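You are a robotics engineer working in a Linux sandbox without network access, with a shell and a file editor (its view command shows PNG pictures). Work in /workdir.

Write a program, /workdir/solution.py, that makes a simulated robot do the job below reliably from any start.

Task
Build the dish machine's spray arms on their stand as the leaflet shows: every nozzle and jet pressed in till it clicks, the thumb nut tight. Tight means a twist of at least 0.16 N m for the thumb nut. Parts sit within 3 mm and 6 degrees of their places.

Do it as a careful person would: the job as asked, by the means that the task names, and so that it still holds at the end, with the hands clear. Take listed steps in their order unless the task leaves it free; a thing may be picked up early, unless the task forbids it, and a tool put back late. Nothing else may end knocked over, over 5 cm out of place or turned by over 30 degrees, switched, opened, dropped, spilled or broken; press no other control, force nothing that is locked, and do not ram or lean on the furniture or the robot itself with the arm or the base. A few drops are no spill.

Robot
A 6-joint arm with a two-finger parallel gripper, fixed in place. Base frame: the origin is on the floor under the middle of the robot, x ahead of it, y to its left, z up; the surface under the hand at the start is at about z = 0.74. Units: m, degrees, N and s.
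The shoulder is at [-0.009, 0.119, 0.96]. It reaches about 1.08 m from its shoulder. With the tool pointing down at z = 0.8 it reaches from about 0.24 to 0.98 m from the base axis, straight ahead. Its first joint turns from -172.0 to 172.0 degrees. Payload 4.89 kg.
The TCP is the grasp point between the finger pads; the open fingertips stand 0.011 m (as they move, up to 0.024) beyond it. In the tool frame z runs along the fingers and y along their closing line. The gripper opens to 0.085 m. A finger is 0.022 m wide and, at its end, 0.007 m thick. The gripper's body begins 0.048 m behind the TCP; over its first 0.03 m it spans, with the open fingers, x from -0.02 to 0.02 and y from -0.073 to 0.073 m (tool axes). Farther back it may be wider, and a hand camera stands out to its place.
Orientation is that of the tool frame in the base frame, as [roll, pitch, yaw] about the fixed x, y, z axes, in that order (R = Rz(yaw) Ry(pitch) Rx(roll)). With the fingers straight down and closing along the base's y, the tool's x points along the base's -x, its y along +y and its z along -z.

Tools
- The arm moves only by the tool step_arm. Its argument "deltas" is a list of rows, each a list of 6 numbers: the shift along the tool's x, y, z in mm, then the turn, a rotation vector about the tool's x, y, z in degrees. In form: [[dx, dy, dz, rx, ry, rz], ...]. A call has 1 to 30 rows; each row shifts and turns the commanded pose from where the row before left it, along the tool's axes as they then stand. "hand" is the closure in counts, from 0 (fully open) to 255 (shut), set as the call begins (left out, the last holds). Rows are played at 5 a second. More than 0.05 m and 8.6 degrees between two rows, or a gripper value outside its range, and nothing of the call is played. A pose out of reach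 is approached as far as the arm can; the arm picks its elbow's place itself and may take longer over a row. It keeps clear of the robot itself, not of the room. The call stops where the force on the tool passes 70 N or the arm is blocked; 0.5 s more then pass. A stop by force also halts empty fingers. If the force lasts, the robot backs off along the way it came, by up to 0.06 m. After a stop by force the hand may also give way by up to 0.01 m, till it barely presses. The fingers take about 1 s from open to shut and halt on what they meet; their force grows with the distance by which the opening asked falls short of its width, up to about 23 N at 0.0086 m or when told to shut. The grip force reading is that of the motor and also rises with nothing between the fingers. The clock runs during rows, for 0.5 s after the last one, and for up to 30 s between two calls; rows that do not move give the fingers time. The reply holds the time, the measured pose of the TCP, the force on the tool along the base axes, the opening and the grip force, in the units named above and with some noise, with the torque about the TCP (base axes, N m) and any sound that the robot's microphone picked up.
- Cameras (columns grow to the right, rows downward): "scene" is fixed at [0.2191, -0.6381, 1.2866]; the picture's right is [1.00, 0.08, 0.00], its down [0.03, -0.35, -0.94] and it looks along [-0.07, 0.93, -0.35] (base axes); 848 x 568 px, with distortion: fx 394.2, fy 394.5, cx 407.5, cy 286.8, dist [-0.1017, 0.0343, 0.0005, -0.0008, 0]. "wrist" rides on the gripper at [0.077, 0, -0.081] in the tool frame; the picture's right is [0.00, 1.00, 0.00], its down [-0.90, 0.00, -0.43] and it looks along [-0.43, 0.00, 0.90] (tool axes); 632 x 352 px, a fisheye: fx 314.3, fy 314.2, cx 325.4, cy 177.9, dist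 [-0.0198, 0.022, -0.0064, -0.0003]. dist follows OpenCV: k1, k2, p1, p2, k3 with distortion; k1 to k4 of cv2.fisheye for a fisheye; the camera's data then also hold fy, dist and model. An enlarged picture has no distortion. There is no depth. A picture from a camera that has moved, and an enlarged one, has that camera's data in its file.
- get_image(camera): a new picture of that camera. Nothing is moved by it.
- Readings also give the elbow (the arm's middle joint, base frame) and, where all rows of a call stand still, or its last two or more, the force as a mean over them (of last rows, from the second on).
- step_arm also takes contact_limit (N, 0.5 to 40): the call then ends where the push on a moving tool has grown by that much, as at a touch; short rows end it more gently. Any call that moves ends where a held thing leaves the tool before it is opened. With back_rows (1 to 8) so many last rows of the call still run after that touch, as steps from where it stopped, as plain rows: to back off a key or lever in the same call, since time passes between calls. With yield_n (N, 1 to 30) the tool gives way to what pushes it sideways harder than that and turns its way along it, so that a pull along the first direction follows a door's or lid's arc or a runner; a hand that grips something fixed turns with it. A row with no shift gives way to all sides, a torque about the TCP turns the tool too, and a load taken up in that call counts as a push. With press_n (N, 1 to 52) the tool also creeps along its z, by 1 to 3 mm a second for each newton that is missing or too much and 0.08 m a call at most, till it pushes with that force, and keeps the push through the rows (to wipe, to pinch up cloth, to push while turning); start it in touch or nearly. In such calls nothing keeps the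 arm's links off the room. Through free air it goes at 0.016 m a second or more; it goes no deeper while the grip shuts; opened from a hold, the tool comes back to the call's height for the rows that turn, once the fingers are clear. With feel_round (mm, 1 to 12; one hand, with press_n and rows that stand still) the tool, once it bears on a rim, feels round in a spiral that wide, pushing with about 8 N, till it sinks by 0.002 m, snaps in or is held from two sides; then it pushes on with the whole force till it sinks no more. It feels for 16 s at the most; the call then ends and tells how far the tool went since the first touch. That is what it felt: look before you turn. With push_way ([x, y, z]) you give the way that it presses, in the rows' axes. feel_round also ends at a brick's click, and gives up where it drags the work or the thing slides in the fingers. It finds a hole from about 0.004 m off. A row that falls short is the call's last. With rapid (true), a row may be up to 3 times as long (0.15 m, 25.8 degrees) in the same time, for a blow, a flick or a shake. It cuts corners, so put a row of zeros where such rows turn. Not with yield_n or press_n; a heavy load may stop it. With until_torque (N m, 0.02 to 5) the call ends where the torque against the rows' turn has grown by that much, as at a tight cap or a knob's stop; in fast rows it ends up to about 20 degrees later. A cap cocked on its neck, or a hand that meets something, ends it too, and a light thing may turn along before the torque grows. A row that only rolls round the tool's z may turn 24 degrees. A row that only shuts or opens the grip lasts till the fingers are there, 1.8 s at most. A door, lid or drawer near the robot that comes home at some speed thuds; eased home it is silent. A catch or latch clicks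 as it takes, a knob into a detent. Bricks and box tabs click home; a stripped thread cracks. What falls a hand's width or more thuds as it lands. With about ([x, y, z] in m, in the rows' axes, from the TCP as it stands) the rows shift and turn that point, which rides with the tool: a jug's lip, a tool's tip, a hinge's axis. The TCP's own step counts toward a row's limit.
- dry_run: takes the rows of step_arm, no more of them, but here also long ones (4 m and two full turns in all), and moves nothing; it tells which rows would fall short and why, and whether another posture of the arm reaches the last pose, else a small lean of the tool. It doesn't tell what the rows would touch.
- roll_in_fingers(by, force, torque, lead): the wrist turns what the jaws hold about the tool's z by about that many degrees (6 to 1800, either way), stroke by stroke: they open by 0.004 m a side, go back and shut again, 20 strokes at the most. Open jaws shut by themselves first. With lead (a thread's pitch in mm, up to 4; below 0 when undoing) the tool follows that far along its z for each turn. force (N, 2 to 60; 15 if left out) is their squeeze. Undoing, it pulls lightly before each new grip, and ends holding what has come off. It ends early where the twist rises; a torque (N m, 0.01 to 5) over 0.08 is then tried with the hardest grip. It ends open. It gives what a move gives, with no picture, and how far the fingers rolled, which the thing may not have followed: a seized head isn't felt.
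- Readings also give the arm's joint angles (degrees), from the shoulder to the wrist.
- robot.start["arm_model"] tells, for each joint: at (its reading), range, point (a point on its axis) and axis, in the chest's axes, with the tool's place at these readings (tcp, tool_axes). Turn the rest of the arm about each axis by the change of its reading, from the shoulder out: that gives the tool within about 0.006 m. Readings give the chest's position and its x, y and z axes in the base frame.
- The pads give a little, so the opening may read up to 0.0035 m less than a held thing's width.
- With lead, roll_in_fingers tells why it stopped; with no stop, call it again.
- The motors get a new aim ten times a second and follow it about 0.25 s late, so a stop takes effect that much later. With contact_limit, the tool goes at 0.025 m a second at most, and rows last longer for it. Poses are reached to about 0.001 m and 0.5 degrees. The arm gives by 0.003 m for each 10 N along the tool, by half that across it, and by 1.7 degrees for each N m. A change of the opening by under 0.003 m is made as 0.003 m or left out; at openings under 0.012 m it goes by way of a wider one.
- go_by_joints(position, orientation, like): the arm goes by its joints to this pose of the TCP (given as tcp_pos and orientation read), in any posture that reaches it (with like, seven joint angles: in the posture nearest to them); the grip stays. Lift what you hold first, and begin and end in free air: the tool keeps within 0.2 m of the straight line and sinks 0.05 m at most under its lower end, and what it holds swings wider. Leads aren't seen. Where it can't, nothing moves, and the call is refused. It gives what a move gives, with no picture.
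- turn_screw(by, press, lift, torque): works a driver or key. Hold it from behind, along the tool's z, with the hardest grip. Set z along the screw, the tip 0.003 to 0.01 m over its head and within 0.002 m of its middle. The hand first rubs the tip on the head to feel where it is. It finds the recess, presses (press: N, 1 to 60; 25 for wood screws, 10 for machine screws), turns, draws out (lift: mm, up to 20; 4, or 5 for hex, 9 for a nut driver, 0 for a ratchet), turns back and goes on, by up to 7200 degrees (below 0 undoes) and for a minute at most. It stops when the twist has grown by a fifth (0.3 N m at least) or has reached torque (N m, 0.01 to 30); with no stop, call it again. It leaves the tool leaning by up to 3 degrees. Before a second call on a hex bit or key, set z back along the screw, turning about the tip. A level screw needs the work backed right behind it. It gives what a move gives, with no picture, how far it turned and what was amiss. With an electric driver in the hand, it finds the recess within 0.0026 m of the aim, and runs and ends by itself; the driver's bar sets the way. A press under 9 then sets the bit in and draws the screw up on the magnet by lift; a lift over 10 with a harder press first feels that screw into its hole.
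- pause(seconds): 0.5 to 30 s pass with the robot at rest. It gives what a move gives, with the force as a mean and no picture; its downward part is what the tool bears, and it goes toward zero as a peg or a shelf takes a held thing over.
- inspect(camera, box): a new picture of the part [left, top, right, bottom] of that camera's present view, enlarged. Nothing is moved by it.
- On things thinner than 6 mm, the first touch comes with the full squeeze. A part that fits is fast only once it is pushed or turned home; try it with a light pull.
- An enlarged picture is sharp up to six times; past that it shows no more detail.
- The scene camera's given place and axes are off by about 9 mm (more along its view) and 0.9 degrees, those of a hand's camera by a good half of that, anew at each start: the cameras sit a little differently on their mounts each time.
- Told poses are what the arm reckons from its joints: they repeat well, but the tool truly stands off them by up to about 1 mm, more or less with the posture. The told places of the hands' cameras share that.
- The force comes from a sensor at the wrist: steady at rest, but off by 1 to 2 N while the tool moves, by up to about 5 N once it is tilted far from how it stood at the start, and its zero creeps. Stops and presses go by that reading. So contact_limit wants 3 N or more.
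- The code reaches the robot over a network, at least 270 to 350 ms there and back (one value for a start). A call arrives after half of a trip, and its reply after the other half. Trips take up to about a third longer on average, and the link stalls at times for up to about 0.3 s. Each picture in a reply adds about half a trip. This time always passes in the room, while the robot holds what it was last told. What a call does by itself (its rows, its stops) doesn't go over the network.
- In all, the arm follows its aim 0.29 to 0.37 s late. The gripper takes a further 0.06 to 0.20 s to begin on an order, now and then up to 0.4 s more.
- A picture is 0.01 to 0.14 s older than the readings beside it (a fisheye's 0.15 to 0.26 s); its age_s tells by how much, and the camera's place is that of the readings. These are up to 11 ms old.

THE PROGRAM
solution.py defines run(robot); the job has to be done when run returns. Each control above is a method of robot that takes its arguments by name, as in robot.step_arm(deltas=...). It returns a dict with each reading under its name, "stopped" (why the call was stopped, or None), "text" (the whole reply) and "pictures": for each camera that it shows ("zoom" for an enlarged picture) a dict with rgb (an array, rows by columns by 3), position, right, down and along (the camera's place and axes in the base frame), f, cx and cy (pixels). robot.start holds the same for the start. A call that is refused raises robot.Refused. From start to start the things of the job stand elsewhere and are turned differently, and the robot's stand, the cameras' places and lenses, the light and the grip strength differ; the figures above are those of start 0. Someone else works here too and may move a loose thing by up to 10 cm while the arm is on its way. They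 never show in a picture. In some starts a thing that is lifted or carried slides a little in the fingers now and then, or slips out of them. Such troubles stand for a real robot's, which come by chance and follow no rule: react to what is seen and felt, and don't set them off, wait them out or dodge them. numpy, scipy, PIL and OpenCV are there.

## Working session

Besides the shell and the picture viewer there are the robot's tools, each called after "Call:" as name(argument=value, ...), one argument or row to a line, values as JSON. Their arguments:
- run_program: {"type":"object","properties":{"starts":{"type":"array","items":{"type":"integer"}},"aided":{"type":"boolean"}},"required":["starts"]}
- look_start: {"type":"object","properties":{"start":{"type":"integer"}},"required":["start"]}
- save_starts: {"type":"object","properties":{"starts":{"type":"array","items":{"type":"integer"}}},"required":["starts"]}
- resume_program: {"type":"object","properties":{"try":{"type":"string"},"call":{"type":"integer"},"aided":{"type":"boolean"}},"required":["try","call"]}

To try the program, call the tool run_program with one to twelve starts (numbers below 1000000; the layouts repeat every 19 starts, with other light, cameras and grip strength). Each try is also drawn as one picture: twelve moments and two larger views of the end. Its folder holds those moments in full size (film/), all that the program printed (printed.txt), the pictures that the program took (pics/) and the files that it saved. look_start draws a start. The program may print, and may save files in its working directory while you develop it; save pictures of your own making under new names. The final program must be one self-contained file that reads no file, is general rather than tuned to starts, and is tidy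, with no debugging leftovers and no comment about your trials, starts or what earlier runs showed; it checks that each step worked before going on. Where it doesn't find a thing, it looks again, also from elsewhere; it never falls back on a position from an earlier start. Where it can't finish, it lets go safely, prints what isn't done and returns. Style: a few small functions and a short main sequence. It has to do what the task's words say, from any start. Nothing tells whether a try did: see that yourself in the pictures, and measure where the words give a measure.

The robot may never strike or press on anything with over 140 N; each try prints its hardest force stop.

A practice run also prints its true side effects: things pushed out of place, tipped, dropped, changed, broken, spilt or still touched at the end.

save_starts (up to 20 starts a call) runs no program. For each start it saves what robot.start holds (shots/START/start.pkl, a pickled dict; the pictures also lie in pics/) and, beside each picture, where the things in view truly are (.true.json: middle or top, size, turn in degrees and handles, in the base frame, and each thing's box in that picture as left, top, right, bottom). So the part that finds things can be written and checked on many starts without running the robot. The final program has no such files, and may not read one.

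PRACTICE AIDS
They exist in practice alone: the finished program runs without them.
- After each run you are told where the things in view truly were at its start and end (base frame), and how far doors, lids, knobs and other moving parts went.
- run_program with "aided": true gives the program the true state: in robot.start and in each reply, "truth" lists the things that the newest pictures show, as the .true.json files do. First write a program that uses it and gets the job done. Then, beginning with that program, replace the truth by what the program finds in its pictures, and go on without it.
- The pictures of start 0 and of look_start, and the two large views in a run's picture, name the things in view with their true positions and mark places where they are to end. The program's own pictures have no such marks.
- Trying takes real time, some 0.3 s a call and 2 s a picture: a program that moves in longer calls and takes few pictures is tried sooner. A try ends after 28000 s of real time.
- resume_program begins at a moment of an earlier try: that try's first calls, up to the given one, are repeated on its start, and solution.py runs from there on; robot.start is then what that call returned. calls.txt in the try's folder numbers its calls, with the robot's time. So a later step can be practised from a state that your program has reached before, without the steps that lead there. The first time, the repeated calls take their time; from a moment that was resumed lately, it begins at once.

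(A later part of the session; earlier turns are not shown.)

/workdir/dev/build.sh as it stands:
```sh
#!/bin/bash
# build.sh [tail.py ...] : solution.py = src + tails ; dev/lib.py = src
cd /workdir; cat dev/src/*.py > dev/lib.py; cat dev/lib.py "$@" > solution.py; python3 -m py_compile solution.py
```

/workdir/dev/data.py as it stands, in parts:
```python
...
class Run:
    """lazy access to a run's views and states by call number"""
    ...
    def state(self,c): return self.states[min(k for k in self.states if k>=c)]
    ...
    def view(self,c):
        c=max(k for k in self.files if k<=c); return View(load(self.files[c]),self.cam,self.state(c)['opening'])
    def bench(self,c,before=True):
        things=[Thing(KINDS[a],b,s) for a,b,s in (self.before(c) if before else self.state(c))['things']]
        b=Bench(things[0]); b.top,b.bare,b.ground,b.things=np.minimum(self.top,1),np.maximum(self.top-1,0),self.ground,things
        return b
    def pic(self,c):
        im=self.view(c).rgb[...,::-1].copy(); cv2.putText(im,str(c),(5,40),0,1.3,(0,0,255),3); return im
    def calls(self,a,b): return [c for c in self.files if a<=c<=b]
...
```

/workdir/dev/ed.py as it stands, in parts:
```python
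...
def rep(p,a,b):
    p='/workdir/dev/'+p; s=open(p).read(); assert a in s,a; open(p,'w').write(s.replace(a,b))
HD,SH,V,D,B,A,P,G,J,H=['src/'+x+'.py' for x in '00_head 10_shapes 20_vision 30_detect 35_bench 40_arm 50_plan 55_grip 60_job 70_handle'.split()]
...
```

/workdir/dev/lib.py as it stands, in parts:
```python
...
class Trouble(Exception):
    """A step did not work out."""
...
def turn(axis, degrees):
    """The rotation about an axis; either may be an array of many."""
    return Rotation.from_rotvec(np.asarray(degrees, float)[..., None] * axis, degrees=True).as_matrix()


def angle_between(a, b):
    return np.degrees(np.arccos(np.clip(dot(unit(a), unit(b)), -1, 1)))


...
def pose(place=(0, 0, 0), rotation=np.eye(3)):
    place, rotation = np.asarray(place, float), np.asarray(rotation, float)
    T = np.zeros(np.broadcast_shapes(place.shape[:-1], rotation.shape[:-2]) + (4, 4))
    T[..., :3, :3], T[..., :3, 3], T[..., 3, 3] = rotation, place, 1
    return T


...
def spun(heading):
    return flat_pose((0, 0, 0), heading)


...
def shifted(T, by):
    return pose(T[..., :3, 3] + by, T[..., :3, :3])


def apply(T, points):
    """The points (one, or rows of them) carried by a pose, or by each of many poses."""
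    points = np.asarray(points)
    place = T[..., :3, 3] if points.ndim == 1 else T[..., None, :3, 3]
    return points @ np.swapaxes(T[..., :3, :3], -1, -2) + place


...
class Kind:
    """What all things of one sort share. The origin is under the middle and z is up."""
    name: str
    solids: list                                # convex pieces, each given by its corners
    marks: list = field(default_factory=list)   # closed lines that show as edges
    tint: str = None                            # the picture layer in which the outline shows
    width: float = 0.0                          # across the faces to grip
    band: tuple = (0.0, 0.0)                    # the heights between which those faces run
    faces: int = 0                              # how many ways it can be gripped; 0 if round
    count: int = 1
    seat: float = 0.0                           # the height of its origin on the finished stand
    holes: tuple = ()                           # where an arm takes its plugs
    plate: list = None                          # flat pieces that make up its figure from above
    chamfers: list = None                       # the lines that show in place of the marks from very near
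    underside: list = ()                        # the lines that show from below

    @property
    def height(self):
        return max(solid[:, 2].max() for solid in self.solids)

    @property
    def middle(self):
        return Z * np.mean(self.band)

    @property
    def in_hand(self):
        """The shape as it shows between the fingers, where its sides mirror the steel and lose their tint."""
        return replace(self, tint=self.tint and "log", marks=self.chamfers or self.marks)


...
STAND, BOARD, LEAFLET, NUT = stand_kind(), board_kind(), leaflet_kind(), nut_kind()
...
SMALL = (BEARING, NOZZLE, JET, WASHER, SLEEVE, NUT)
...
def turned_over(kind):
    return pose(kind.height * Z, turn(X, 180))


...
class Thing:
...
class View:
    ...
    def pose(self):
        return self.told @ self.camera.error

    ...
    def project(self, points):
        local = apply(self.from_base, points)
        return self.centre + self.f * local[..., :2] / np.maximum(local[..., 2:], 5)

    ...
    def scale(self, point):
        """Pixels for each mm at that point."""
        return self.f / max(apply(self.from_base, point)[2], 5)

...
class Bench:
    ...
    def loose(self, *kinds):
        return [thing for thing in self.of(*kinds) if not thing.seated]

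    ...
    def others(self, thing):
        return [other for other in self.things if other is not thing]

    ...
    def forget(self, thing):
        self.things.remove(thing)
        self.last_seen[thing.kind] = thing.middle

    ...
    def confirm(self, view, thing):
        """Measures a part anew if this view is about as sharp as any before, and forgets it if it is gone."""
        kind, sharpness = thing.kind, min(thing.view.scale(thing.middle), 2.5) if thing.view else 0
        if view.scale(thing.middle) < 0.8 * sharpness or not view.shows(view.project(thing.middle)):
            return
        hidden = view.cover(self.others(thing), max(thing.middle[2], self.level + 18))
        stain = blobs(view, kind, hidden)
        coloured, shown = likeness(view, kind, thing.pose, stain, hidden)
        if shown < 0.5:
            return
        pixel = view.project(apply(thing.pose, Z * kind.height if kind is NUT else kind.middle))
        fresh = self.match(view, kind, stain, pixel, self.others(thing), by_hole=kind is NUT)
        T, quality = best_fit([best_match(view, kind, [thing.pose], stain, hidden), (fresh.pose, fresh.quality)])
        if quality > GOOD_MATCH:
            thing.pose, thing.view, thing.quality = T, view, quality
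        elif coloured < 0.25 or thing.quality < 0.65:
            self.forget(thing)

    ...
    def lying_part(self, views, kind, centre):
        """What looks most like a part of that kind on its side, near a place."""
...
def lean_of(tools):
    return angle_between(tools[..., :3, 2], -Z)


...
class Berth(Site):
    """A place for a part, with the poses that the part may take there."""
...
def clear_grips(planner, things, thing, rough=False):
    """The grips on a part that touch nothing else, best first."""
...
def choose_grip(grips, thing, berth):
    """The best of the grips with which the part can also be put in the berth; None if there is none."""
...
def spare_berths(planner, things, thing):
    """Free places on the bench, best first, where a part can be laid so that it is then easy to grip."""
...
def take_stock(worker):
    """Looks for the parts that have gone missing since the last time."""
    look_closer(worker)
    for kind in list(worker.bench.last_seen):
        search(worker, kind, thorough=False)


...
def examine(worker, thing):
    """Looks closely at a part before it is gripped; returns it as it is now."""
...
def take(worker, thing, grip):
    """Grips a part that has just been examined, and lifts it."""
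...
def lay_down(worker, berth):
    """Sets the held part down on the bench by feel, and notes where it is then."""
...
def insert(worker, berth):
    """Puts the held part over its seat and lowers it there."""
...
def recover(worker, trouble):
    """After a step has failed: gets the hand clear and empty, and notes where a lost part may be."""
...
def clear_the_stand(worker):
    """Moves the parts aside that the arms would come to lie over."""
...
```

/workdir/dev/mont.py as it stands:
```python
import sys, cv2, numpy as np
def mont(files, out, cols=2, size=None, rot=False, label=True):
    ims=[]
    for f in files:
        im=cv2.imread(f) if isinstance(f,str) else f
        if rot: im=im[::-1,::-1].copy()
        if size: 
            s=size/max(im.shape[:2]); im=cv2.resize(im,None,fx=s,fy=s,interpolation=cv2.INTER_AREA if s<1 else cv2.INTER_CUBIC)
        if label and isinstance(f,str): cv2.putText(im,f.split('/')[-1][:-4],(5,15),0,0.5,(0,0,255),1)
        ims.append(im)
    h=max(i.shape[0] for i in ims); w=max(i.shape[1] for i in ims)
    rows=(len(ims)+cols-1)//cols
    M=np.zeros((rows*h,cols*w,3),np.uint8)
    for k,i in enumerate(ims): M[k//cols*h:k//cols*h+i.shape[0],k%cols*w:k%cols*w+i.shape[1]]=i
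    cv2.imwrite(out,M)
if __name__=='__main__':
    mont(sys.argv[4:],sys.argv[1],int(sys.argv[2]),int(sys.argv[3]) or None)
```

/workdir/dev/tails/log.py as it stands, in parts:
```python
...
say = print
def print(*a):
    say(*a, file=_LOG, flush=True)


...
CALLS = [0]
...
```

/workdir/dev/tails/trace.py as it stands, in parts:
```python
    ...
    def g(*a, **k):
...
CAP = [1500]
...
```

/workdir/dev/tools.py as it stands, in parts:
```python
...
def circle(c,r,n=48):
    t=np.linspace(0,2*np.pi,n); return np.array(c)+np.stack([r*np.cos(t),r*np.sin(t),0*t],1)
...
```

View /workdir/runs/039_start0/film.png

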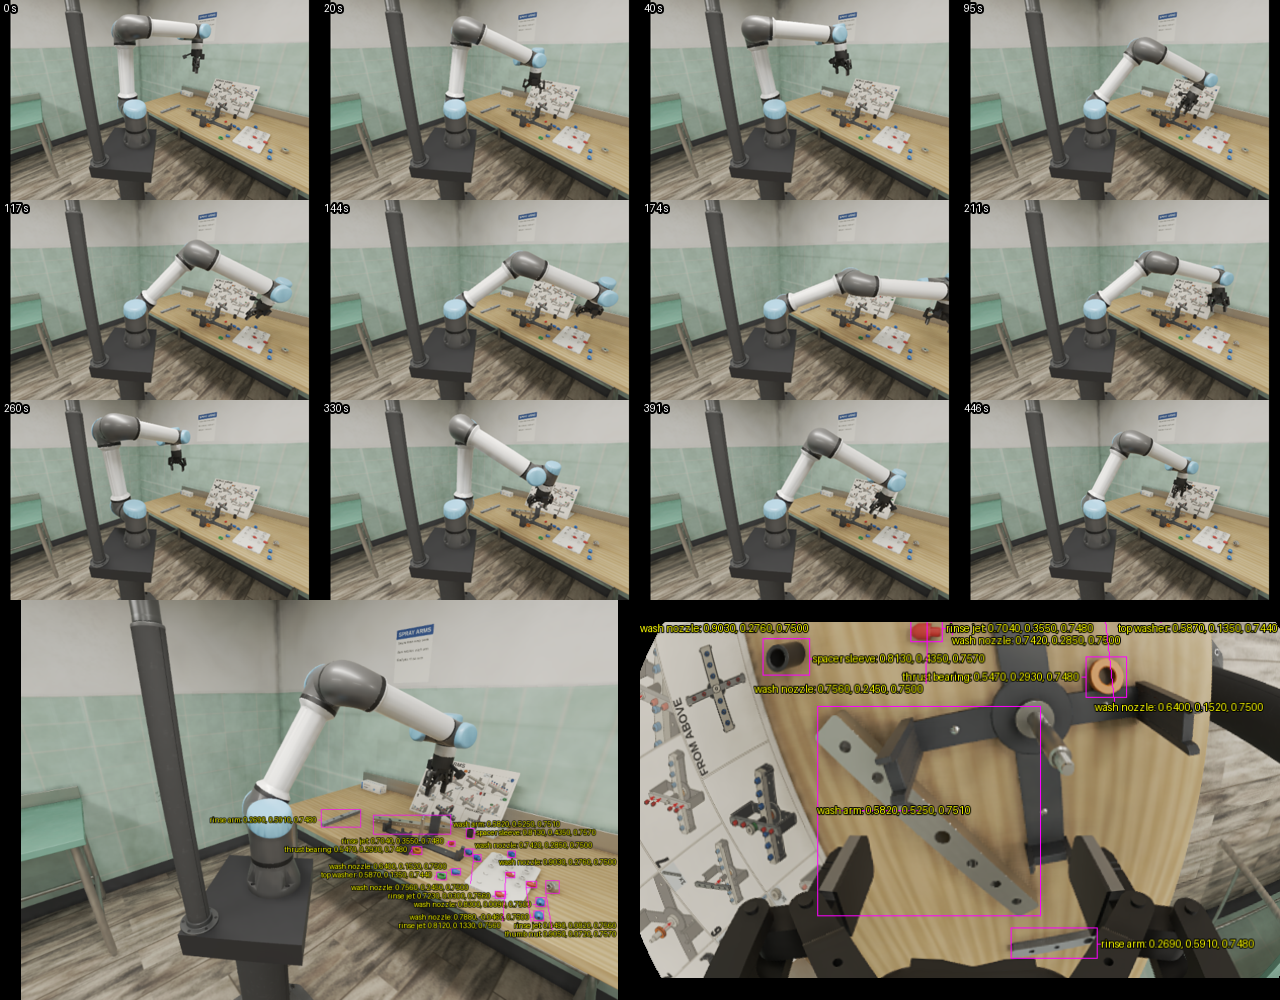

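```bash
cd /workdir && cat > /tmp/a1.py <<'E'
import sys; sys.path.insert(0,'/workdir/dev')
from data import *
r=Run('039_start0')
ims=[]
for c in (73,75,77,79,81,85):
    v=r.view(c); im=r.pic(c)
    u=v.project(np.array([905,72,758.])); print(c,u,v.scale(np.array([905,72,758.])))
    cv2.circle(im,(int(u[0]),int(u[1])),60,(0,255,0),1)
    ims.append(im)
cv2.imwrite('v/a1.png',np.vstack([np.hstack(ims[:3]),np.hstack(ims[3:])]))
E
python3 /tmp/a1.py
```

```text
73 [409.8 317.3] 1.6085056991434998
75 [404.9 352.9] 1.8811673703710858
77 [362.1 420.1] 2.003201223946656
79 [300.5 427.9] 2.134581344490186
81 [315.  281.1] 3.3147442056552214
85 [786.7 268.6] 1.1403314059685656
```

View /workdir/v/a1.png

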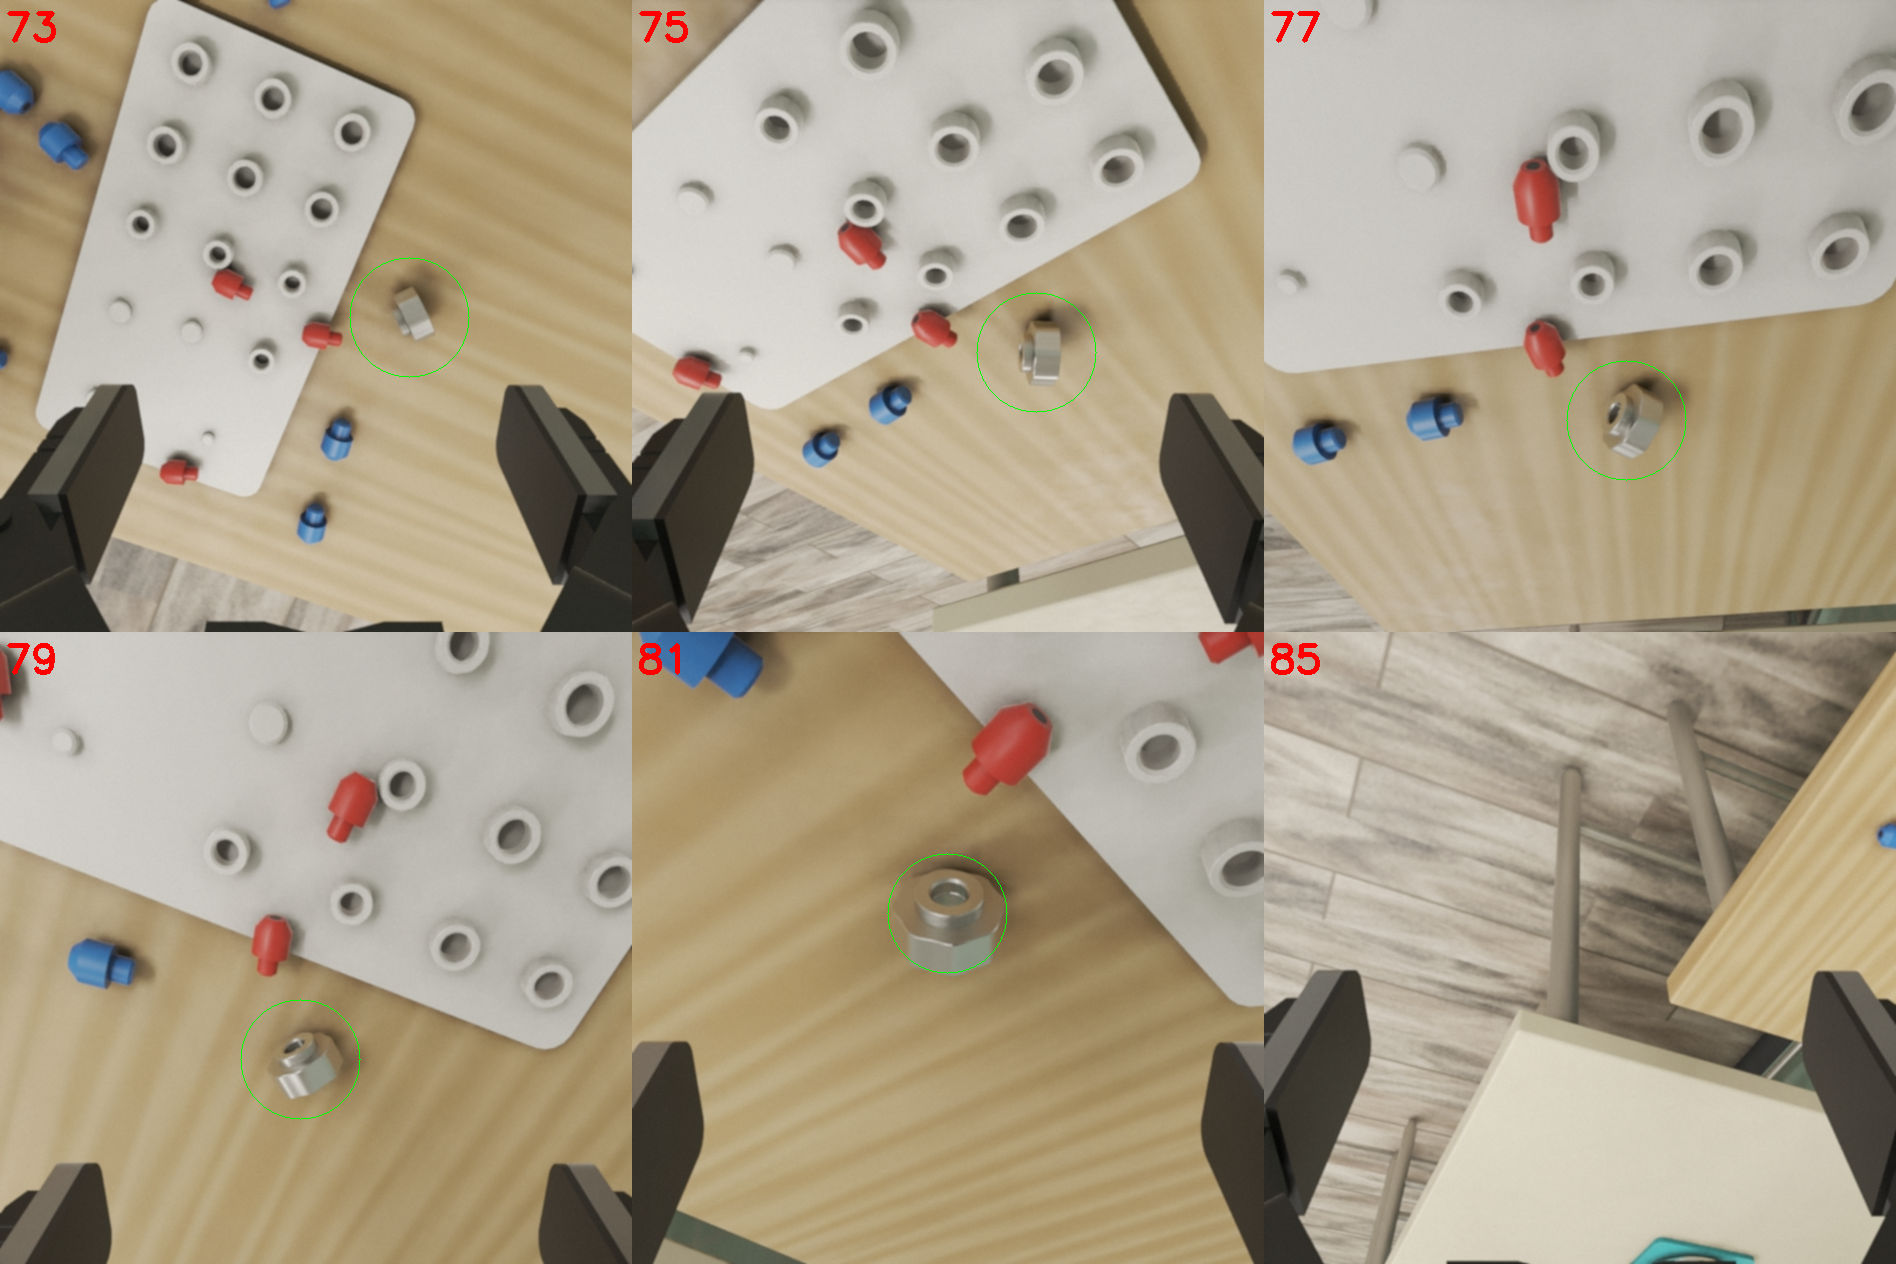

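```bash
cd /workdir && cat > /tmp/a2.py <<'E'
import sys; sys.path.insert(0,'/workdir/dev')
from data import *
import time
r=Run('039_start0')
for c in (73,75,77,79,81,83):
    print(c,[(a,apply(b,Z*9), angle_between(b[:3,2],Z).round()) for a,b,s in r.state(c+1)['things'] if a=='thumb nut'])
b=r.bench(79)
b.things=[t for t in b.things if t.kind is not NUT]
for cs in ((73,75,77,79),(73,75,77,81),(73,75,79,81)):
    views=[r.view(c) for c in cs]
    t=b.lying_part(views,NUT,np.array([855,101,751.]))
    print(cs,t.middle,t.axis,t.quality)
E
python3 /tmp/a2.py; sed -n 70,84p runs/039_start0/calls.txt | cut -c1-150
```

```text
73 []
75 []
77 [('thumb nut', array([905.8,  73.4, 758.4]), np.float64(89.0))]
79 []
81 []
83 []
(73, 75, 77, 79) [905.7  73.6 758.5] [1.  0.1 0. ] 0.5790371358214275
(73, 75, 77, 81) [910.4  72.8 757.9] [-1.  -0.1 -0. ] 0.5511996980448646
(73, 75, 79, 81) [905.7  73.2 758.1] [1.  0.1 0. ] 0.44908208544430045
70 195.8 s step_arm
71 197.3 s step_arm
72 200.5 s step_arm
73 200.8 s inspect
74 211.0 s step_arm
75 211.3 s inspect
76 221.0 s step_arm
77 221.3 s inspect
78 230.7 s step_arm
79 231.0 s inspect
80 240.5 s step_arm
81 240.8 s inspect
82 246.7 s step_arm
83 249.4 s step_arm
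84 249.7 s inspect
```

```bash
cd /workdir && cat dev/ed.py && cat > /tmp/e1.py <<'E'
import sys; sys.path.insert(0,'/workdir/dev')
from ed import *
rep(B,'''        elif coloured < 0.25 or thing.quality < 0.65:
            self.forget(thing)''','''        elif (coloured < 0.25 or thing.quality < 0.65) and not thing.mirrors:
            self.forget(thing)''')
rep(SH,'''    @property
    def middle(self):
        return apply(self.pose, self.kind.middle)
''','''    @property
    def mirrors(self):
        """Whether it takes on the colour of the bench, as the nut does when it stands on its rim."""
        return self.kind is NUT and self.lies

    @property
    def middle(self):
        return apply(self.pose, self.kind.middle)
''')
E
python3 /tmp/e1.py; cat > dev/tails/rim.py <<'E'


CAP[0] = 700
_survey0 = survey


def survey(worker):
    """Puts the nut on its rim or upside down, forgets it, and lets the program put it right."""
    rng = np.random.default_rng(int(worker.arm.robot.start["pictures"]["wrist"]["rgb"].sum()))
    _survey0(worker)
    bench, flip = worker.bench, rng.random() < 0.5
    for step in range(1 + flip):
        for _ in range(3):
            try:
                thing = examine(worker, bench.loose(NUT)[0])
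                fake = Thing(NUT, pose(thing.middle, turn(X, 180)))
                grips = [g for g in clear_grips(worker.planner, bench.things, thing) if lean_of(g.tool) > 35]
                for berth in spare_berths(worker.planner, bench.others(thing), fake):
                    if step:
                        spot = apply(berth.poses[0], NUT.middle)
                        rests = spun(np.arange(0, 360, 20)) @ turned_over(NUT)
                        berth = Berth(worker.planner, bench.others(thing), NUT, shifted(rests, np.r_[spot[:2], bench.level]), short=(4, 30))
                    grip = choose_grip(grips, thing, berth)
                    if grip:
                        take(worker, thing, grip)
                        lay_down(worker, berth)
                        break
                break
            except Trouble as trouble:
                recover(worker, trouble)
                take_stock(worker)
    for nut in bench.loose(NUT):
        say(f"put nut {nut.middle} tilt {angle_between(nut.axis, Z):.0f}")
        print(f"[{CALLS[0]}] PUT nut {nut.middle} tilt {angle_between(nut.axis, Z):.0f}")
        bench.forget(nut)
        bench.last_seen[NUT] = nut.middle + np.r_[rng.uniform(-45, 45, 2), 0]
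    take_stock(worker)
    for thing in bench.loose(*SMALL):
        thing.tries = 0 if thing.kind is NUT else 5
    clear_the_stand(worker)
    for nut in bench.loose(NUT):
        nut = examine(worker, nut)
        say(f"now nut {nut.middle} tilt {angle_between(nut.axis, Z):.0f} tries {nut.tries}")
        worker.view(nut.middle, 200, 50, 55)
    raise Trouble("the test is over")
E
dev/build.sh dev/tails/log.py dev/tails/trace.py dev/tails/rim.py
```

```text
def sub(p,a,b,new):
    p='/workdir/dev/'+p; s=open(p).read(); i=s.index(a); j=s.index(b,i) if b else len(s); open(p,'w').write(s[:i]+new+s[j:])
def rep(p,a,b):
    p='/workdir/dev/'+p; s=open(p).read(); assert a in s,a; open(p,'w').write(s.replace(a,b))
HD,SH,V,D,B,A,P,G,J,H=['src/'+x+'.py' for x in '00_head 10_shapes 20_vision 30_detect 35_bench 40_arm 50_plan 55_grip 60_job 70_handle'.split()]
T='tails/trace.py'
```

Call:
run_program(
  starts=[1,3,5,9,10,14],
)

```text
start 1: the program ran to its end; ended at 254 s after 91 calls; force stops 0; side effects: none; picture: runs/040_start1/film.png
truly, at the start (base frame, m): wash arm middle [0.481, 0.458, 0.751], turned 158.0 degrees; rinse arm middle [0.294, 0.664, 0.748], turned -138.0 degrees; thrust bearing middle [0.717, 0.273, 0.745], turned -102.0 degrees; spacer sleeve middle [0.972, 0.05, 0.757], turned -133.0 degrees; top washer middle [0.59, 0.191, 0.744], turned -7.0 degrees; wash nozzle middle [0.784, -0.011, 0.758], turned 39.0 degrees; wash nozzle middle [1.004, 0.084, 0.75], turned -74.0 degrees; wash nozzle middle [0.603, 0.274, 0.758], turned -165.0 degrees; wash nozzle middle [0.644, 0.107, 0.75], turned 75.0 degrees; wash nozzle middle [0.627, -0.042, 0.75], turned -174.0 degrees; wash nozzle middle [0.79, -0.121, 0.75], turned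 69.0 degrees; rinse jet middle [0.704, -0.068, 0.748], turned 173.0 degrees; rinse jet middle [0.745, -0.095, 0.748], turned 154.0 degrees; rinse jet middle [0.653, 0.149, 0.748], turned 161.0 degrees; rinse jet middle [0.717, 0.132, 0.748], turned 70.0 degrees; thumb nut middle [0.569, 0.074, 0.749], turned -7.0 degrees
truly, at the end (base frame, m): wash arm middle [0.481, 0.458, 0.751], turned 158.0 degrees; rinse arm middle [0.294, 0.664, 0.748], turned -138.0 degrees; thrust bearing middle [0.717, 0.273, 0.745], turned -102.0 degrees; spacer sleeve middle [0.972, 0.05, 0.757], turned -133.0 degrees; top washer middle [0.59, 0.191, 0.744], turned -7.0 degrees; wash nozzle middle [0.784, -0.011, 0.758], turned 39.0 degrees; wash nozzle middle [1.004, 0.084, 0.75], turned -74.0 degrees; wash nozzle middle [0.603, 0.274, 0.758], turned -165.0 degrees; wash nozzle middle [0.644, 0.107, 0.75], turned 75.0 degrees; wash nozzle middle [0.627, -0.042, 0.75], turned -174.0 degrees; wash nozzle middle [0.79, -0.121, 0.75], turned 69.0 degrees; rinse jet middle [0.704, -0.068, 0.748], turned 173.0 degrees; rinse jet middle [0.745, -0.095, 0.748], turned 154.0 degrees; rinse jet middle [0.653, 0.149, 0.748], turned 161.0 degrees; rinse jet middle [0.717, 0.132, 0.748], turned 70.0 degrees; thumb nut middle [0.261, 0.373, 0.749], turned -108.0 degrees
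put nut [347.7 376.8 749.8] tilt 180
now nut [348.2 377.6 744.6] tilt 1 tries 1
done 0 troubles 0 | Stopped, as the test is over. Not done: thrust bearing, wash arm, wash nozzle, spacer sleeve, rinse arm, rinse jet, top washer, thumb nut.

start 3: the program ran to its end; ended at 262 s after 100 calls; force stops 0; side effects: none; picture: runs/040_start3/film.png
truly, at the start (base frame, m): wash arm middle [0.173, 0.616, 0.751], turned 61.0 degrees; rinse arm middle [0.253, 0.418, 0.748], turned -117.0 degrees; thrust bearing middle [0.367, 0.158, 0.745], turned 7.0 degrees; spacer sleeve middle [0.493, 0.0, 0.753], turned -51.0 degrees; top washer middle [0.539, 0.287, 0.744], turned 0.0 degrees; wash nozzle middle [0.804, 0.153, 0.75], turned -1.0 degrees; wash nozzle middle [0.651, 0.259, 0.75], turned 169.0 degrees; wash nozzle middle [0.453, -0.003, 0.75], turned 155.0 degrees; wash nozzle middle [0.76, 0.095, 0.758], turned -161.0 degrees; wash nozzle middle [0.467, 0.057, 0.75], turned 179.0 degrees; wash nozzle middle [0.769, 0.219, 0.75], turned -87.0 degrees; rinse jet middle [0.701, -0.045, 0.748], turned 38.0 degrees; rinse jet middle [0.804, 0.045, 0.748], turned 170.0 degrees; rinse jet middle [0.556, 0.047, 0.756], turned -122.0 degrees; rinse jet middle [0.492, 0.1, 0.748], turned -64.0 degrees; thumb nut middle [0.573, -0.081, 0.749], turned 114.0 degrees
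truly, at the end (base frame, m): wash arm middle [0.173, 0.616, 0.751], turned 61.0 degrees; rinse arm middle [0.253, 0.418, 0.748], turned -117.0 degrees; thrust bearing middle [0.367, 0.158, 0.745], turned 7.0 degrees; spacer sleeve middle [0.493, 0.0, 0.753], turned -51.0 degrees; top washer middle [0.539, 0.287, 0.744], turned 0.0 degrees; wash nozzle middle [0.804, 0.153, 0.75], turned -1.0 degrees; wash nozzle middle [0.651, 0.259, 0.75], turned 169.0 degrees; wash nozzle middle [0.453, -0.003, 0.75], turned 155.0 degrees; wash nozzle middle [0.76, 0.095, 0.758], turned -161.0 degrees; wash nozzle middle [0.467, 0.057, 0.75], turned 179.0 degrees; wash nozzle middle [0.769, 0.219, 0.75], turned -87.0 degrees; rinse jet middle [0.701, -0.045, 0.748], turned 38.0 degrees; rinse jet middle [0.804, 0.045, 0.748], turned 170.0 degrees; rinse jet middle [0.556, 0.047, 0.756], turned -122.0 degrees; rinse jet middle [0.492, 0.1, 0.748], turned -64.0 degrees; thumb nut middle [0.687, -0.152, 0.749], turned 125.0 degrees
put nut [ 687.4 -150.8  757.1] tilt 90
now nut [ 687.6 -152.2  749.4] tilt 1 tries 1
done 0 troubles 0 | Stopped, as the test is over. Not done: thrust bearing, wash arm, wash nozzle, spacer sleeve, rinse arm, rinse jet, top washer, thumb nut.

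start 5: the program ran to its end; ended at 316 s after 113 calls; force stops 0; side effects: none; picture: runs/040_start5/film.png
truly, at the start (base frame, m): wash arm middle [0.482, 0.457, 0.751], turned 46.0 degrees; rinse arm middle [0.307, 0.493, 0.748], turned -101.0 degrees; thrust bearing middle [0.87, -0.108, 0.745], turned 145.0 degrees; spacer sleeve middle [0.768, 0.3, 0.757], turned 154.0 degrees; top washer middle [1.017, 0.026, 0.744], turned -27.0 degrees; wash nozzle middle [0.607, 0.23, 0.758], turned 150.0 degrees; wash nozzle middle [0.68, 0.151, 0.75], turned 134.0 degrees; wash nozzle middle [0.704, 0.221, 0.75], turned 153.0 degrees; wash nozzle middle [0.624, 0.289, 0.758], turned -44.0 degrees; wash nozzle middle [0.786, 0.146, 0.75], turned 142.0 degrees; wash nozzle middle [0.718, -0.068, 0.75], turned -146.0 degrees; rinse jet middle [0.692, 0.098, 0.748], turned 67.0 degrees; rinse jet middle [0.714, 0.065, 0.748], turned 135.0 degrees; rinse jet middle [0.783, -0.08, 0.756], turned -45.0 degrees; rinse jet middle [0.75, -0.11, 0.748], turned -103.0 degrees; thumb nut middle [0.848, 0.237, 0.749], turned 134.0 degrees
truly, at the end (base frame, m): wash arm middle [0.482, 0.457, 0.751], turned 46.0 degrees; rinse arm middle [0.307, 0.493, 0.748], turned -101.0 degrees; thrust bearing middle [0.87, -0.108, 0.745], turned 145.0 degrees; spacer sleeve middle [0.768, 0.3, 0.757], turned 154.0 degrees; top washer middle [1.017, 0.026, 0.744], turned -27.0 degrees; wash nozzle middle [0.607, 0.23, 0.758], turned 150.0 degrees; wash nozzle middle [0.68, 0.151, 0.75], turned 134.0 degrees; wash nozzle middle [0.704, 0.221, 0.75], turned 153.0 degrees; wash nozzle middle [0.624, 0.289, 0.758], turned -44.0 degrees; wash nozzle middle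 [0.786, 0.146, 0.75], turned 142.0 degrees; wash nozzle middle [0.718, -0.068, 0.75], turned -146.0 degrees; rinse jet middle [0.692, 0.098, 0.748], turned 67.0 degrees; rinse jet middle [0.714, 0.065, 0.748], turned 135.0 degrees; rinse jet middle [0.783, -0.08, 0.756], turned -45.0 degrees; rinse jet middle [0.75, -0.11, 0.748], turned -103.0 degrees; thumb nut middle [0.599, 0.413, 0.749], turned 124.0 degrees
put nut [598.8 411.8 757.6] tilt 91
now nut [598.8 413.7 750.1] tilt 1 tries 1
done 0 troubles 0 | Stopped, as the test is over. Not done: thrust bearing, wash arm, wash nozzle, spacer sleeve, rinse arm, rinse jet, top washer, thumb nut.

start 9: the program ran to its end; ended at 291 s after 108 calls; force stops 0; side effects: none; picture: runs/040_start9/film.png
truly, at the start (base frame, m): wash arm middle [0.438, 0.364, 0.751], turned 68.0 degrees; rinse arm middle [0.367, 0.538, 0.748], turned -140.0 degrees; thrust bearing middle [0.956, 0.087, 0.745], turned -150.0 degrees; spacer sleeve middle [0.602, 0.065, 0.757], turned 65.0 degrees; top washer middle [0.695, 0.24, 0.744], turned 156.0 degrees; wash nozzle middle [0.714, 0.323, 0.75], turned 20.0 degrees; wash nozzle middle [0.778, -0.167, 0.75], turned -26.0 degrees; wash nozzle middle [0.657, -0.102, 0.75], turned 165.0 degrees; wash nozzle middle [0.622, 0.13, 0.75], turned -148.0 degrees; wash nozzle middle [0.569, -0.046, 0.75], turned -55.0 degrees; wash nozzle middle [0.978, -0.012, 0.75], turned 76.0 degrees; rinse jet middle [0.71, 0.205, 0.748], turned 178.0 degrees; rinse jet middle [0.774, -0.031, 0.756], turned -37.0 degrees; rinse jet middle [0.948, -0.04, 0.748], turned 128.0 degrees; rinse jet middle [0.569, 0.201, 0.756], turned 175.0 degrees; thumb nut middle [0.434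, 0.131, 0.749], turned 166.0 degrees
truly, at the end (base frame, m): wash arm middle [0.438, 0.364, 0.751], turned 68.0 degrees; rinse arm middle [0.367, 0.538, 0.748], turned -140.0 degrees; thrust bearing middle [0.956, 0.087, 0.745], turned -150.0 degrees; spacer sleeve middle [0.602, 0.065, 0.757], turned 65.0 degrees; top washer middle [0.695, 0.24, 0.744], turned 156.0 degrees; wash nozzle middle [0.714, 0.323, 0.75], turned 20.0 degrees; wash nozzle middle [0.778, -0.167, 0.75], turned -26.0 degrees; wash nozzle middle [0.657, -0.102, 0.75], turned 165.0 degrees; wash nozzle middle [0.622, 0.13, 0.75], turned -148.0 degrees; wash nozzle middle [0.569, -0.046, 0.75], turned -55.0 degrees; wash nozzle middle [0.978, -0.012, 0.75], turned 76.0 degrees; rinse jet middle [0.71, 0.205, 0.748], turned 178.0 degrees; rinse jet middle [0.774, -0.031, 0.756], turned -37.0 degrees; rinse jet middle [0.948, -0.04, 0.748], turned 128.0 degrees; rinse jet middle [0.569, 0.201, 0.756], turned 175.0 degrees; thumb nut middle [0.565, 0.377, 0.749], turned 146.0 degrees
put nut [565.5 378.5 757.3] tilt 90
now nut [565.  377.4 749.7] tilt 1 tries 1
done 0 troubles 0 | Stopped, as the test is over. Not done: thrust bearing, wash arm, wash nozzle, spacer sleeve, rinse arm, rinse jet, top washer, thumb nut.

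start 10: the program ran to its end; ended at 314 s after 115 calls; force stops 0; side effects: none; picture: runs/040_start10/film.png
truly, at the start (base frame, m): wash arm middle [0.796, -0.244, 0.751], turned 137.0 degrees; rinse arm middle [0.569, -0.238, 0.748], turned -175.0 degrees; thrust bearing middle [0.536, -0.58, 0.745], turned -66.0 degrees; spacer sleeve middle [0.34, -0.384, 0.757], turned -58.0 degrees; top washer middle [0.359, -0.466, 0.744], turned 71.0 degrees; wash nozzle middle [0.282, -0.767, 0.75], turned -106.0 degrees; wash nozzle middle [0.389, -0.547, 0.75], turned 24.0 degrees; wash nozzle middle [0.428, -0.403, 0.75], turned -30.0 degrees; wash nozzle middle [0.371, -0.785, 0.75], turned -75.0 degrees; wash nozzle middle [0.2, -0.458, 0.75], turned 11.0 degrees; wash nozzle middle [0.303, -0.64, 0.758], turned -80.0 degrees; rinse jet middle [0.242, -0.697, 0.748], turned 180.0 degrees; rinse jet middle [0.26, -0.487, 0.756], turned -127.0 degrees; rinse jet middle [0.143, -0.589, 0.748], turned -167.0 degrees; rinse jet middle [0.192, -0.631, 0.748], turned -135.0 degrees; thumb nut middle [0.282, -0.849, 0.749], turned -105.0 degrees
truly, at the end (base frame, m): wash arm middle [0.796, -0.244, 0.751], turned 137.0 degrees; rinse arm middle [0.569, -0.238, 0.748], turned -175.0 degrees; thrust bearing middle [0.536, -0.58, 0.745], turned -66.0 degrees; spacer sleeve middle [0.34, -0.384, 0.757], turned -58.0 degrees; top washer middle [0.359, -0.466, 0.744], turned 71.0 degrees; wash nozzle middle [0.282, -0.767, 0.75], turned -106.0 degrees; wash nozzle middle [0.389, -0.547, 0.75], turned 24.0 degrees; wash nozzle middle [0.428, -0.403, 0.75], turned -30.0 degrees; wash nozzle middle [0.371, -0.785, 0.75], turned -75.0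 degrees; wash nozzle middle [0.2, -0.458, 0.75], turned 11.0 degrees; wash nozzle middle [0.303, -0.64, 0.758], turned -80.0 degrees; rinse jet middle [0.242, -0.697, 0.748], turned 180.0 degrees; rinse jet middle [0.26, -0.487, 0.756], turned -127.0 degrees; rinse jet middle [0.143, -0.589, 0.748], turned -167.0 degrees; rinse jet middle [0.192, -0.631, 0.748], turned -135.0 degrees; thumb nut middle [0.745, -0.398, 0.749], turned -95.0 degrees
put nut [ 748.6 -397.6  758.4] tilt 89
now nut [ 747.  -397.6  751.9] tilt 1 tries 1
done 0 troubles 0 | Stopped, as the test is over. Not done: thrust bearing, wash arm, wash nozzle, spacer sleeve, rinse arm, rinse jet, top washer, thumb nut.

start 14: the program ran to its end; ended at 289 s after 104 calls; force stops 0; side effects: none; picture: runs/040_start14/film.png
truly, at the start (base frame, m): wash arm middle [0.378, 0.577, 0.751], turned -149.0 degrees; rinse arm middle [0.259, 0.676, 0.748], turned -136.0 degrees; thrust bearing middle [0.601, 0.469, 0.752], turned 136.0 degrees; spacer sleeve middle [0.605, 0.247, 0.757], turned -93.0 degrees; top washer middle [0.433, 0.278, 0.744], turned 52.0 degrees; wash nozzle middle [0.721, 0.275, 0.75], turned -171.0 degrees; wash nozzle middle [0.66, 0.398, 0.75], turned 112.0 degrees; wash nozzle middle [0.727, 0.19, 0.758], turned 105.0 degrees; wash nozzle middle [0.892, 0.152, 0.75], turned 58.0 degrees; wash nozzle middle [0.582, 0.122, 0.75], turned -77.0 degrees; wash nozzle middle [0.695, -0.009, 0.75], turned 32.0 degrees; rinse jet middle [0.644, 0.009, 0.748], turned -139.0 degrees; rinse jet middle [0.555, 0.273, 0.748], turned 33.0 degrees; rinse jet middle [0.738, 0.383, 0.748], turned 65.0 degrees; rinse jet middle [0.61, 0.331, 0.754], turned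 133.0 degrees; thumb nut middle [0.957, 0.351, 0.749], turned -159.0 degrees
truly, at the end (base frame, m): wash arm middle [0.378, 0.577, 0.751], turned -149.0 degrees; rinse arm middle [0.259, 0.676, 0.748], turned -136.0 degrees; thrust bearing middle [0.601, 0.469, 0.752], turned 136.0 degrees; spacer sleeve middle [0.605, 0.247, 0.757], turned -93.0 degrees; top washer middle [0.433, 0.278, 0.744], turned 52.0 degrees; wash nozzle middle [0.721, 0.275, 0.75], turned -171.0 degrees; wash nozzle middle [0.66, 0.398, 0.75], turned 112.0 degrees; wash nozzle middle [0.727, 0.19, 0.758], turned 105.0 degrees; wash nozzle middle [0.892, 0.152, 0.75], turned 58.0 degrees; wash nozzle middle [0.582, 0.122, 0.75], turned -77.0 degrees; wash nozzle middle [0.695, -0.009, 0.75], turned 32.0 degrees; rinse jet middle [0.644, 0.009, 0.748], turned -139.0 degrees; rinse jet middle [0.555, 0.273, 0.748], turned 33.0 degrees; rinse jet middle [0.738, 0.383, 0.748], turned 65.0 degrees; rinse jet middle [0.61, 0.331, 0.754], turned 133.0 degrees; thumb nut middle [0.817, -0.043, 0.749], turned -145.0 degrees
put nut [816.9 -44.4 757.1] tilt 90
now nut [817.5 -43.  749.2] tilt 0 tries 1
done 0 troubles 0 | Stopped, as the test is over. Not done: thrust bearing, wash arm, wash nozzle, spacer sleeve, rinse arm, rinse jet, top washer, thumb nut.
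```

```bash
cd /workdir && for s in 1 3 5; do echo == $s; cut -c1-170 runs/040_start$s/trace.txt | tail -n +3; done; cat > /tmp/a1.py <<'E'
import sys; sys.path.insert(0,'/workdir/dev')
from data import *
r=Run('040_start1')
cs=r.calls(58,200)
print(cs)
ims=[cv2.resize(r.pic(c),(420,420)) for c in cs][-12:]
while len(ims)%4: ims.append(ims[0]*0)
cv2.imwrite('v/a1.png',np.vstack([np.hstack(ims[i:i+4]) for i in range(0,len(ims),4)]))
ims=[]
for s in (3,5,9,10,14):
    r=Run(f'040_start{s}'); ims.append(cv2.resize(r.pic(1000),(320,320)))
cv2.imwrite('v/a2.png',np.hstack(ims))
E
python3 /tmp/a1.py
```

```text
== 1
[49] examine -> thumb nut [568.7  74.1 749.9] tilt 1 q0.86
[49] take lean 36U cost 5.9 room 10 cover 13.0
[51] measure_again -> thumb nut [568.6  74.1 750. ] tilt 1 q0.86
[58] measure_in_hand -> mid [ 2.8 -0.1 19. ] slant -37.4 skew -0.4 q0.81 w34.0
[62] lay_down -> [347.7 376.8 756.9]
[66] examine -> thumb nut [348.8 379.4 758. ] tilt 90 q0.64
[66] take lean 38U cost 9.1 room 10 cover 13.0
[68] measure_again -> thumb nut [348.7 379.1 758.3] tilt 89 q0.64
[74] measure_in_hand -> mid [-6.3  0.  17. ] slant -127.3 skew 0.1 q0.68 w33.2
[78] lay_down -> [347.7 376.8 749.8]
[78] PUT nut [347.7 376.8 749.8] tilt 180
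[88] examine -> thumb nut [348.2 377.6 744.6] tilt 1 q0.70
Stopped, as the test is over. Not done: thrust bearing, wash arm, wash nozzle, spacer sleeve, rinse arm, rinse jet, top washer, thumb nut.
== 3
[52] examine -> thumb nut [573.9 -81.1 750.2] tilt 1 q0.89
[52] take lean 36U cost 5.9 room 10 cover 13.0
[54] measure_again -> thumb nut [573.7 -81.1 749.7] tilt 1 q0.89
[60] measure_in_hand -> mid [ 2.   0.4 18. ] slant -37.3 skew 0.5 q0.84 w32.6
[64] lay_down -> [ 687.4 -150.8  757.1]
[64] PUT nut [ 687.4 -150.8  757.1] tilt 90
[76] examine -> thumb nut [ 687.2 -149.4  757.7] tilt 90 q0.61
[80] examine -> thumb nut [ 687.3 -149.4  757.9] tilt 90 q0.75
[80] set_aside thumb nut
[80] take lean 45U cost 6.8 room 10 cover 17.0
[83] measure_again -> thumb nut [ 687.1 -149.4  757.8] tilt 90 q0.75
[89] measure_in_hand -> mid [-3.9  0.4 16.4] slant 45.1 skew 0.2 q0.91 w32.6
[93] lay_down -> [ 687.4 -150.8  750. ]
[97] examine -> thumb nut [ 687.6 -152.2  749.4] tilt 1 q0.93
Stopped, as the test is over. Not done: thrust bearing, wash arm, wash nozzle, spacer sleeve, rinse arm, rinse jet, top washer, thumb nut.
== 5
[55] examine -> thumb nut [847.9 237.4 749.8] tilt 1 q0.92
[55] take lean 36U cost 7.9 room 10 cover 12.5
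[58] measure_again -> thumb nut [847.9 237.2 749.8] tilt 1 q0.92
[64] measure_in_hand -> mid [ 4.4  0.4 16.8] slant -35.0 skew -0.9 q1.00 w32.8
[68] lay_down -> [598.5 414.  757.2]
[72] examine -> thumb nut [598.8 411.8 757.6] tilt 91 q0.73
[72] PUT nut [598.8 411.8 757.6] tilt 91
[84] examine -> thumb nut [598.9 411.8 757.4] tilt 90 q0.71
[94] examine -> thumb nut [599.  411.7 757.6] tilt 91 q0.74
[94] set_aside thumb nut
[94] take lean 38U cost 8.3 room 10 cover 13.5
[96] measure_again -> thumb nut [599.1 411.6 757.9] tilt 91 q0.74
[102] measure_in_hand -> mid [-6.2  0.2 17.1] slant 52.7 skew 0.0 q0.94 w32.8
[106] lay_down -> [598.5 414.  750.1]
[110] examine -> thumb nut [598.8 413.7 750.1] tilt 1 q0.95
Stopped, as the test is over. Not done: thrust bearing, wash arm, wash nozzle, spacer sleeve, rinse arm, rinse jet, top washer, thumb nut.
[58, 64, 66, 68, 74, 80, 82, 84, 86, 88, 90]
```

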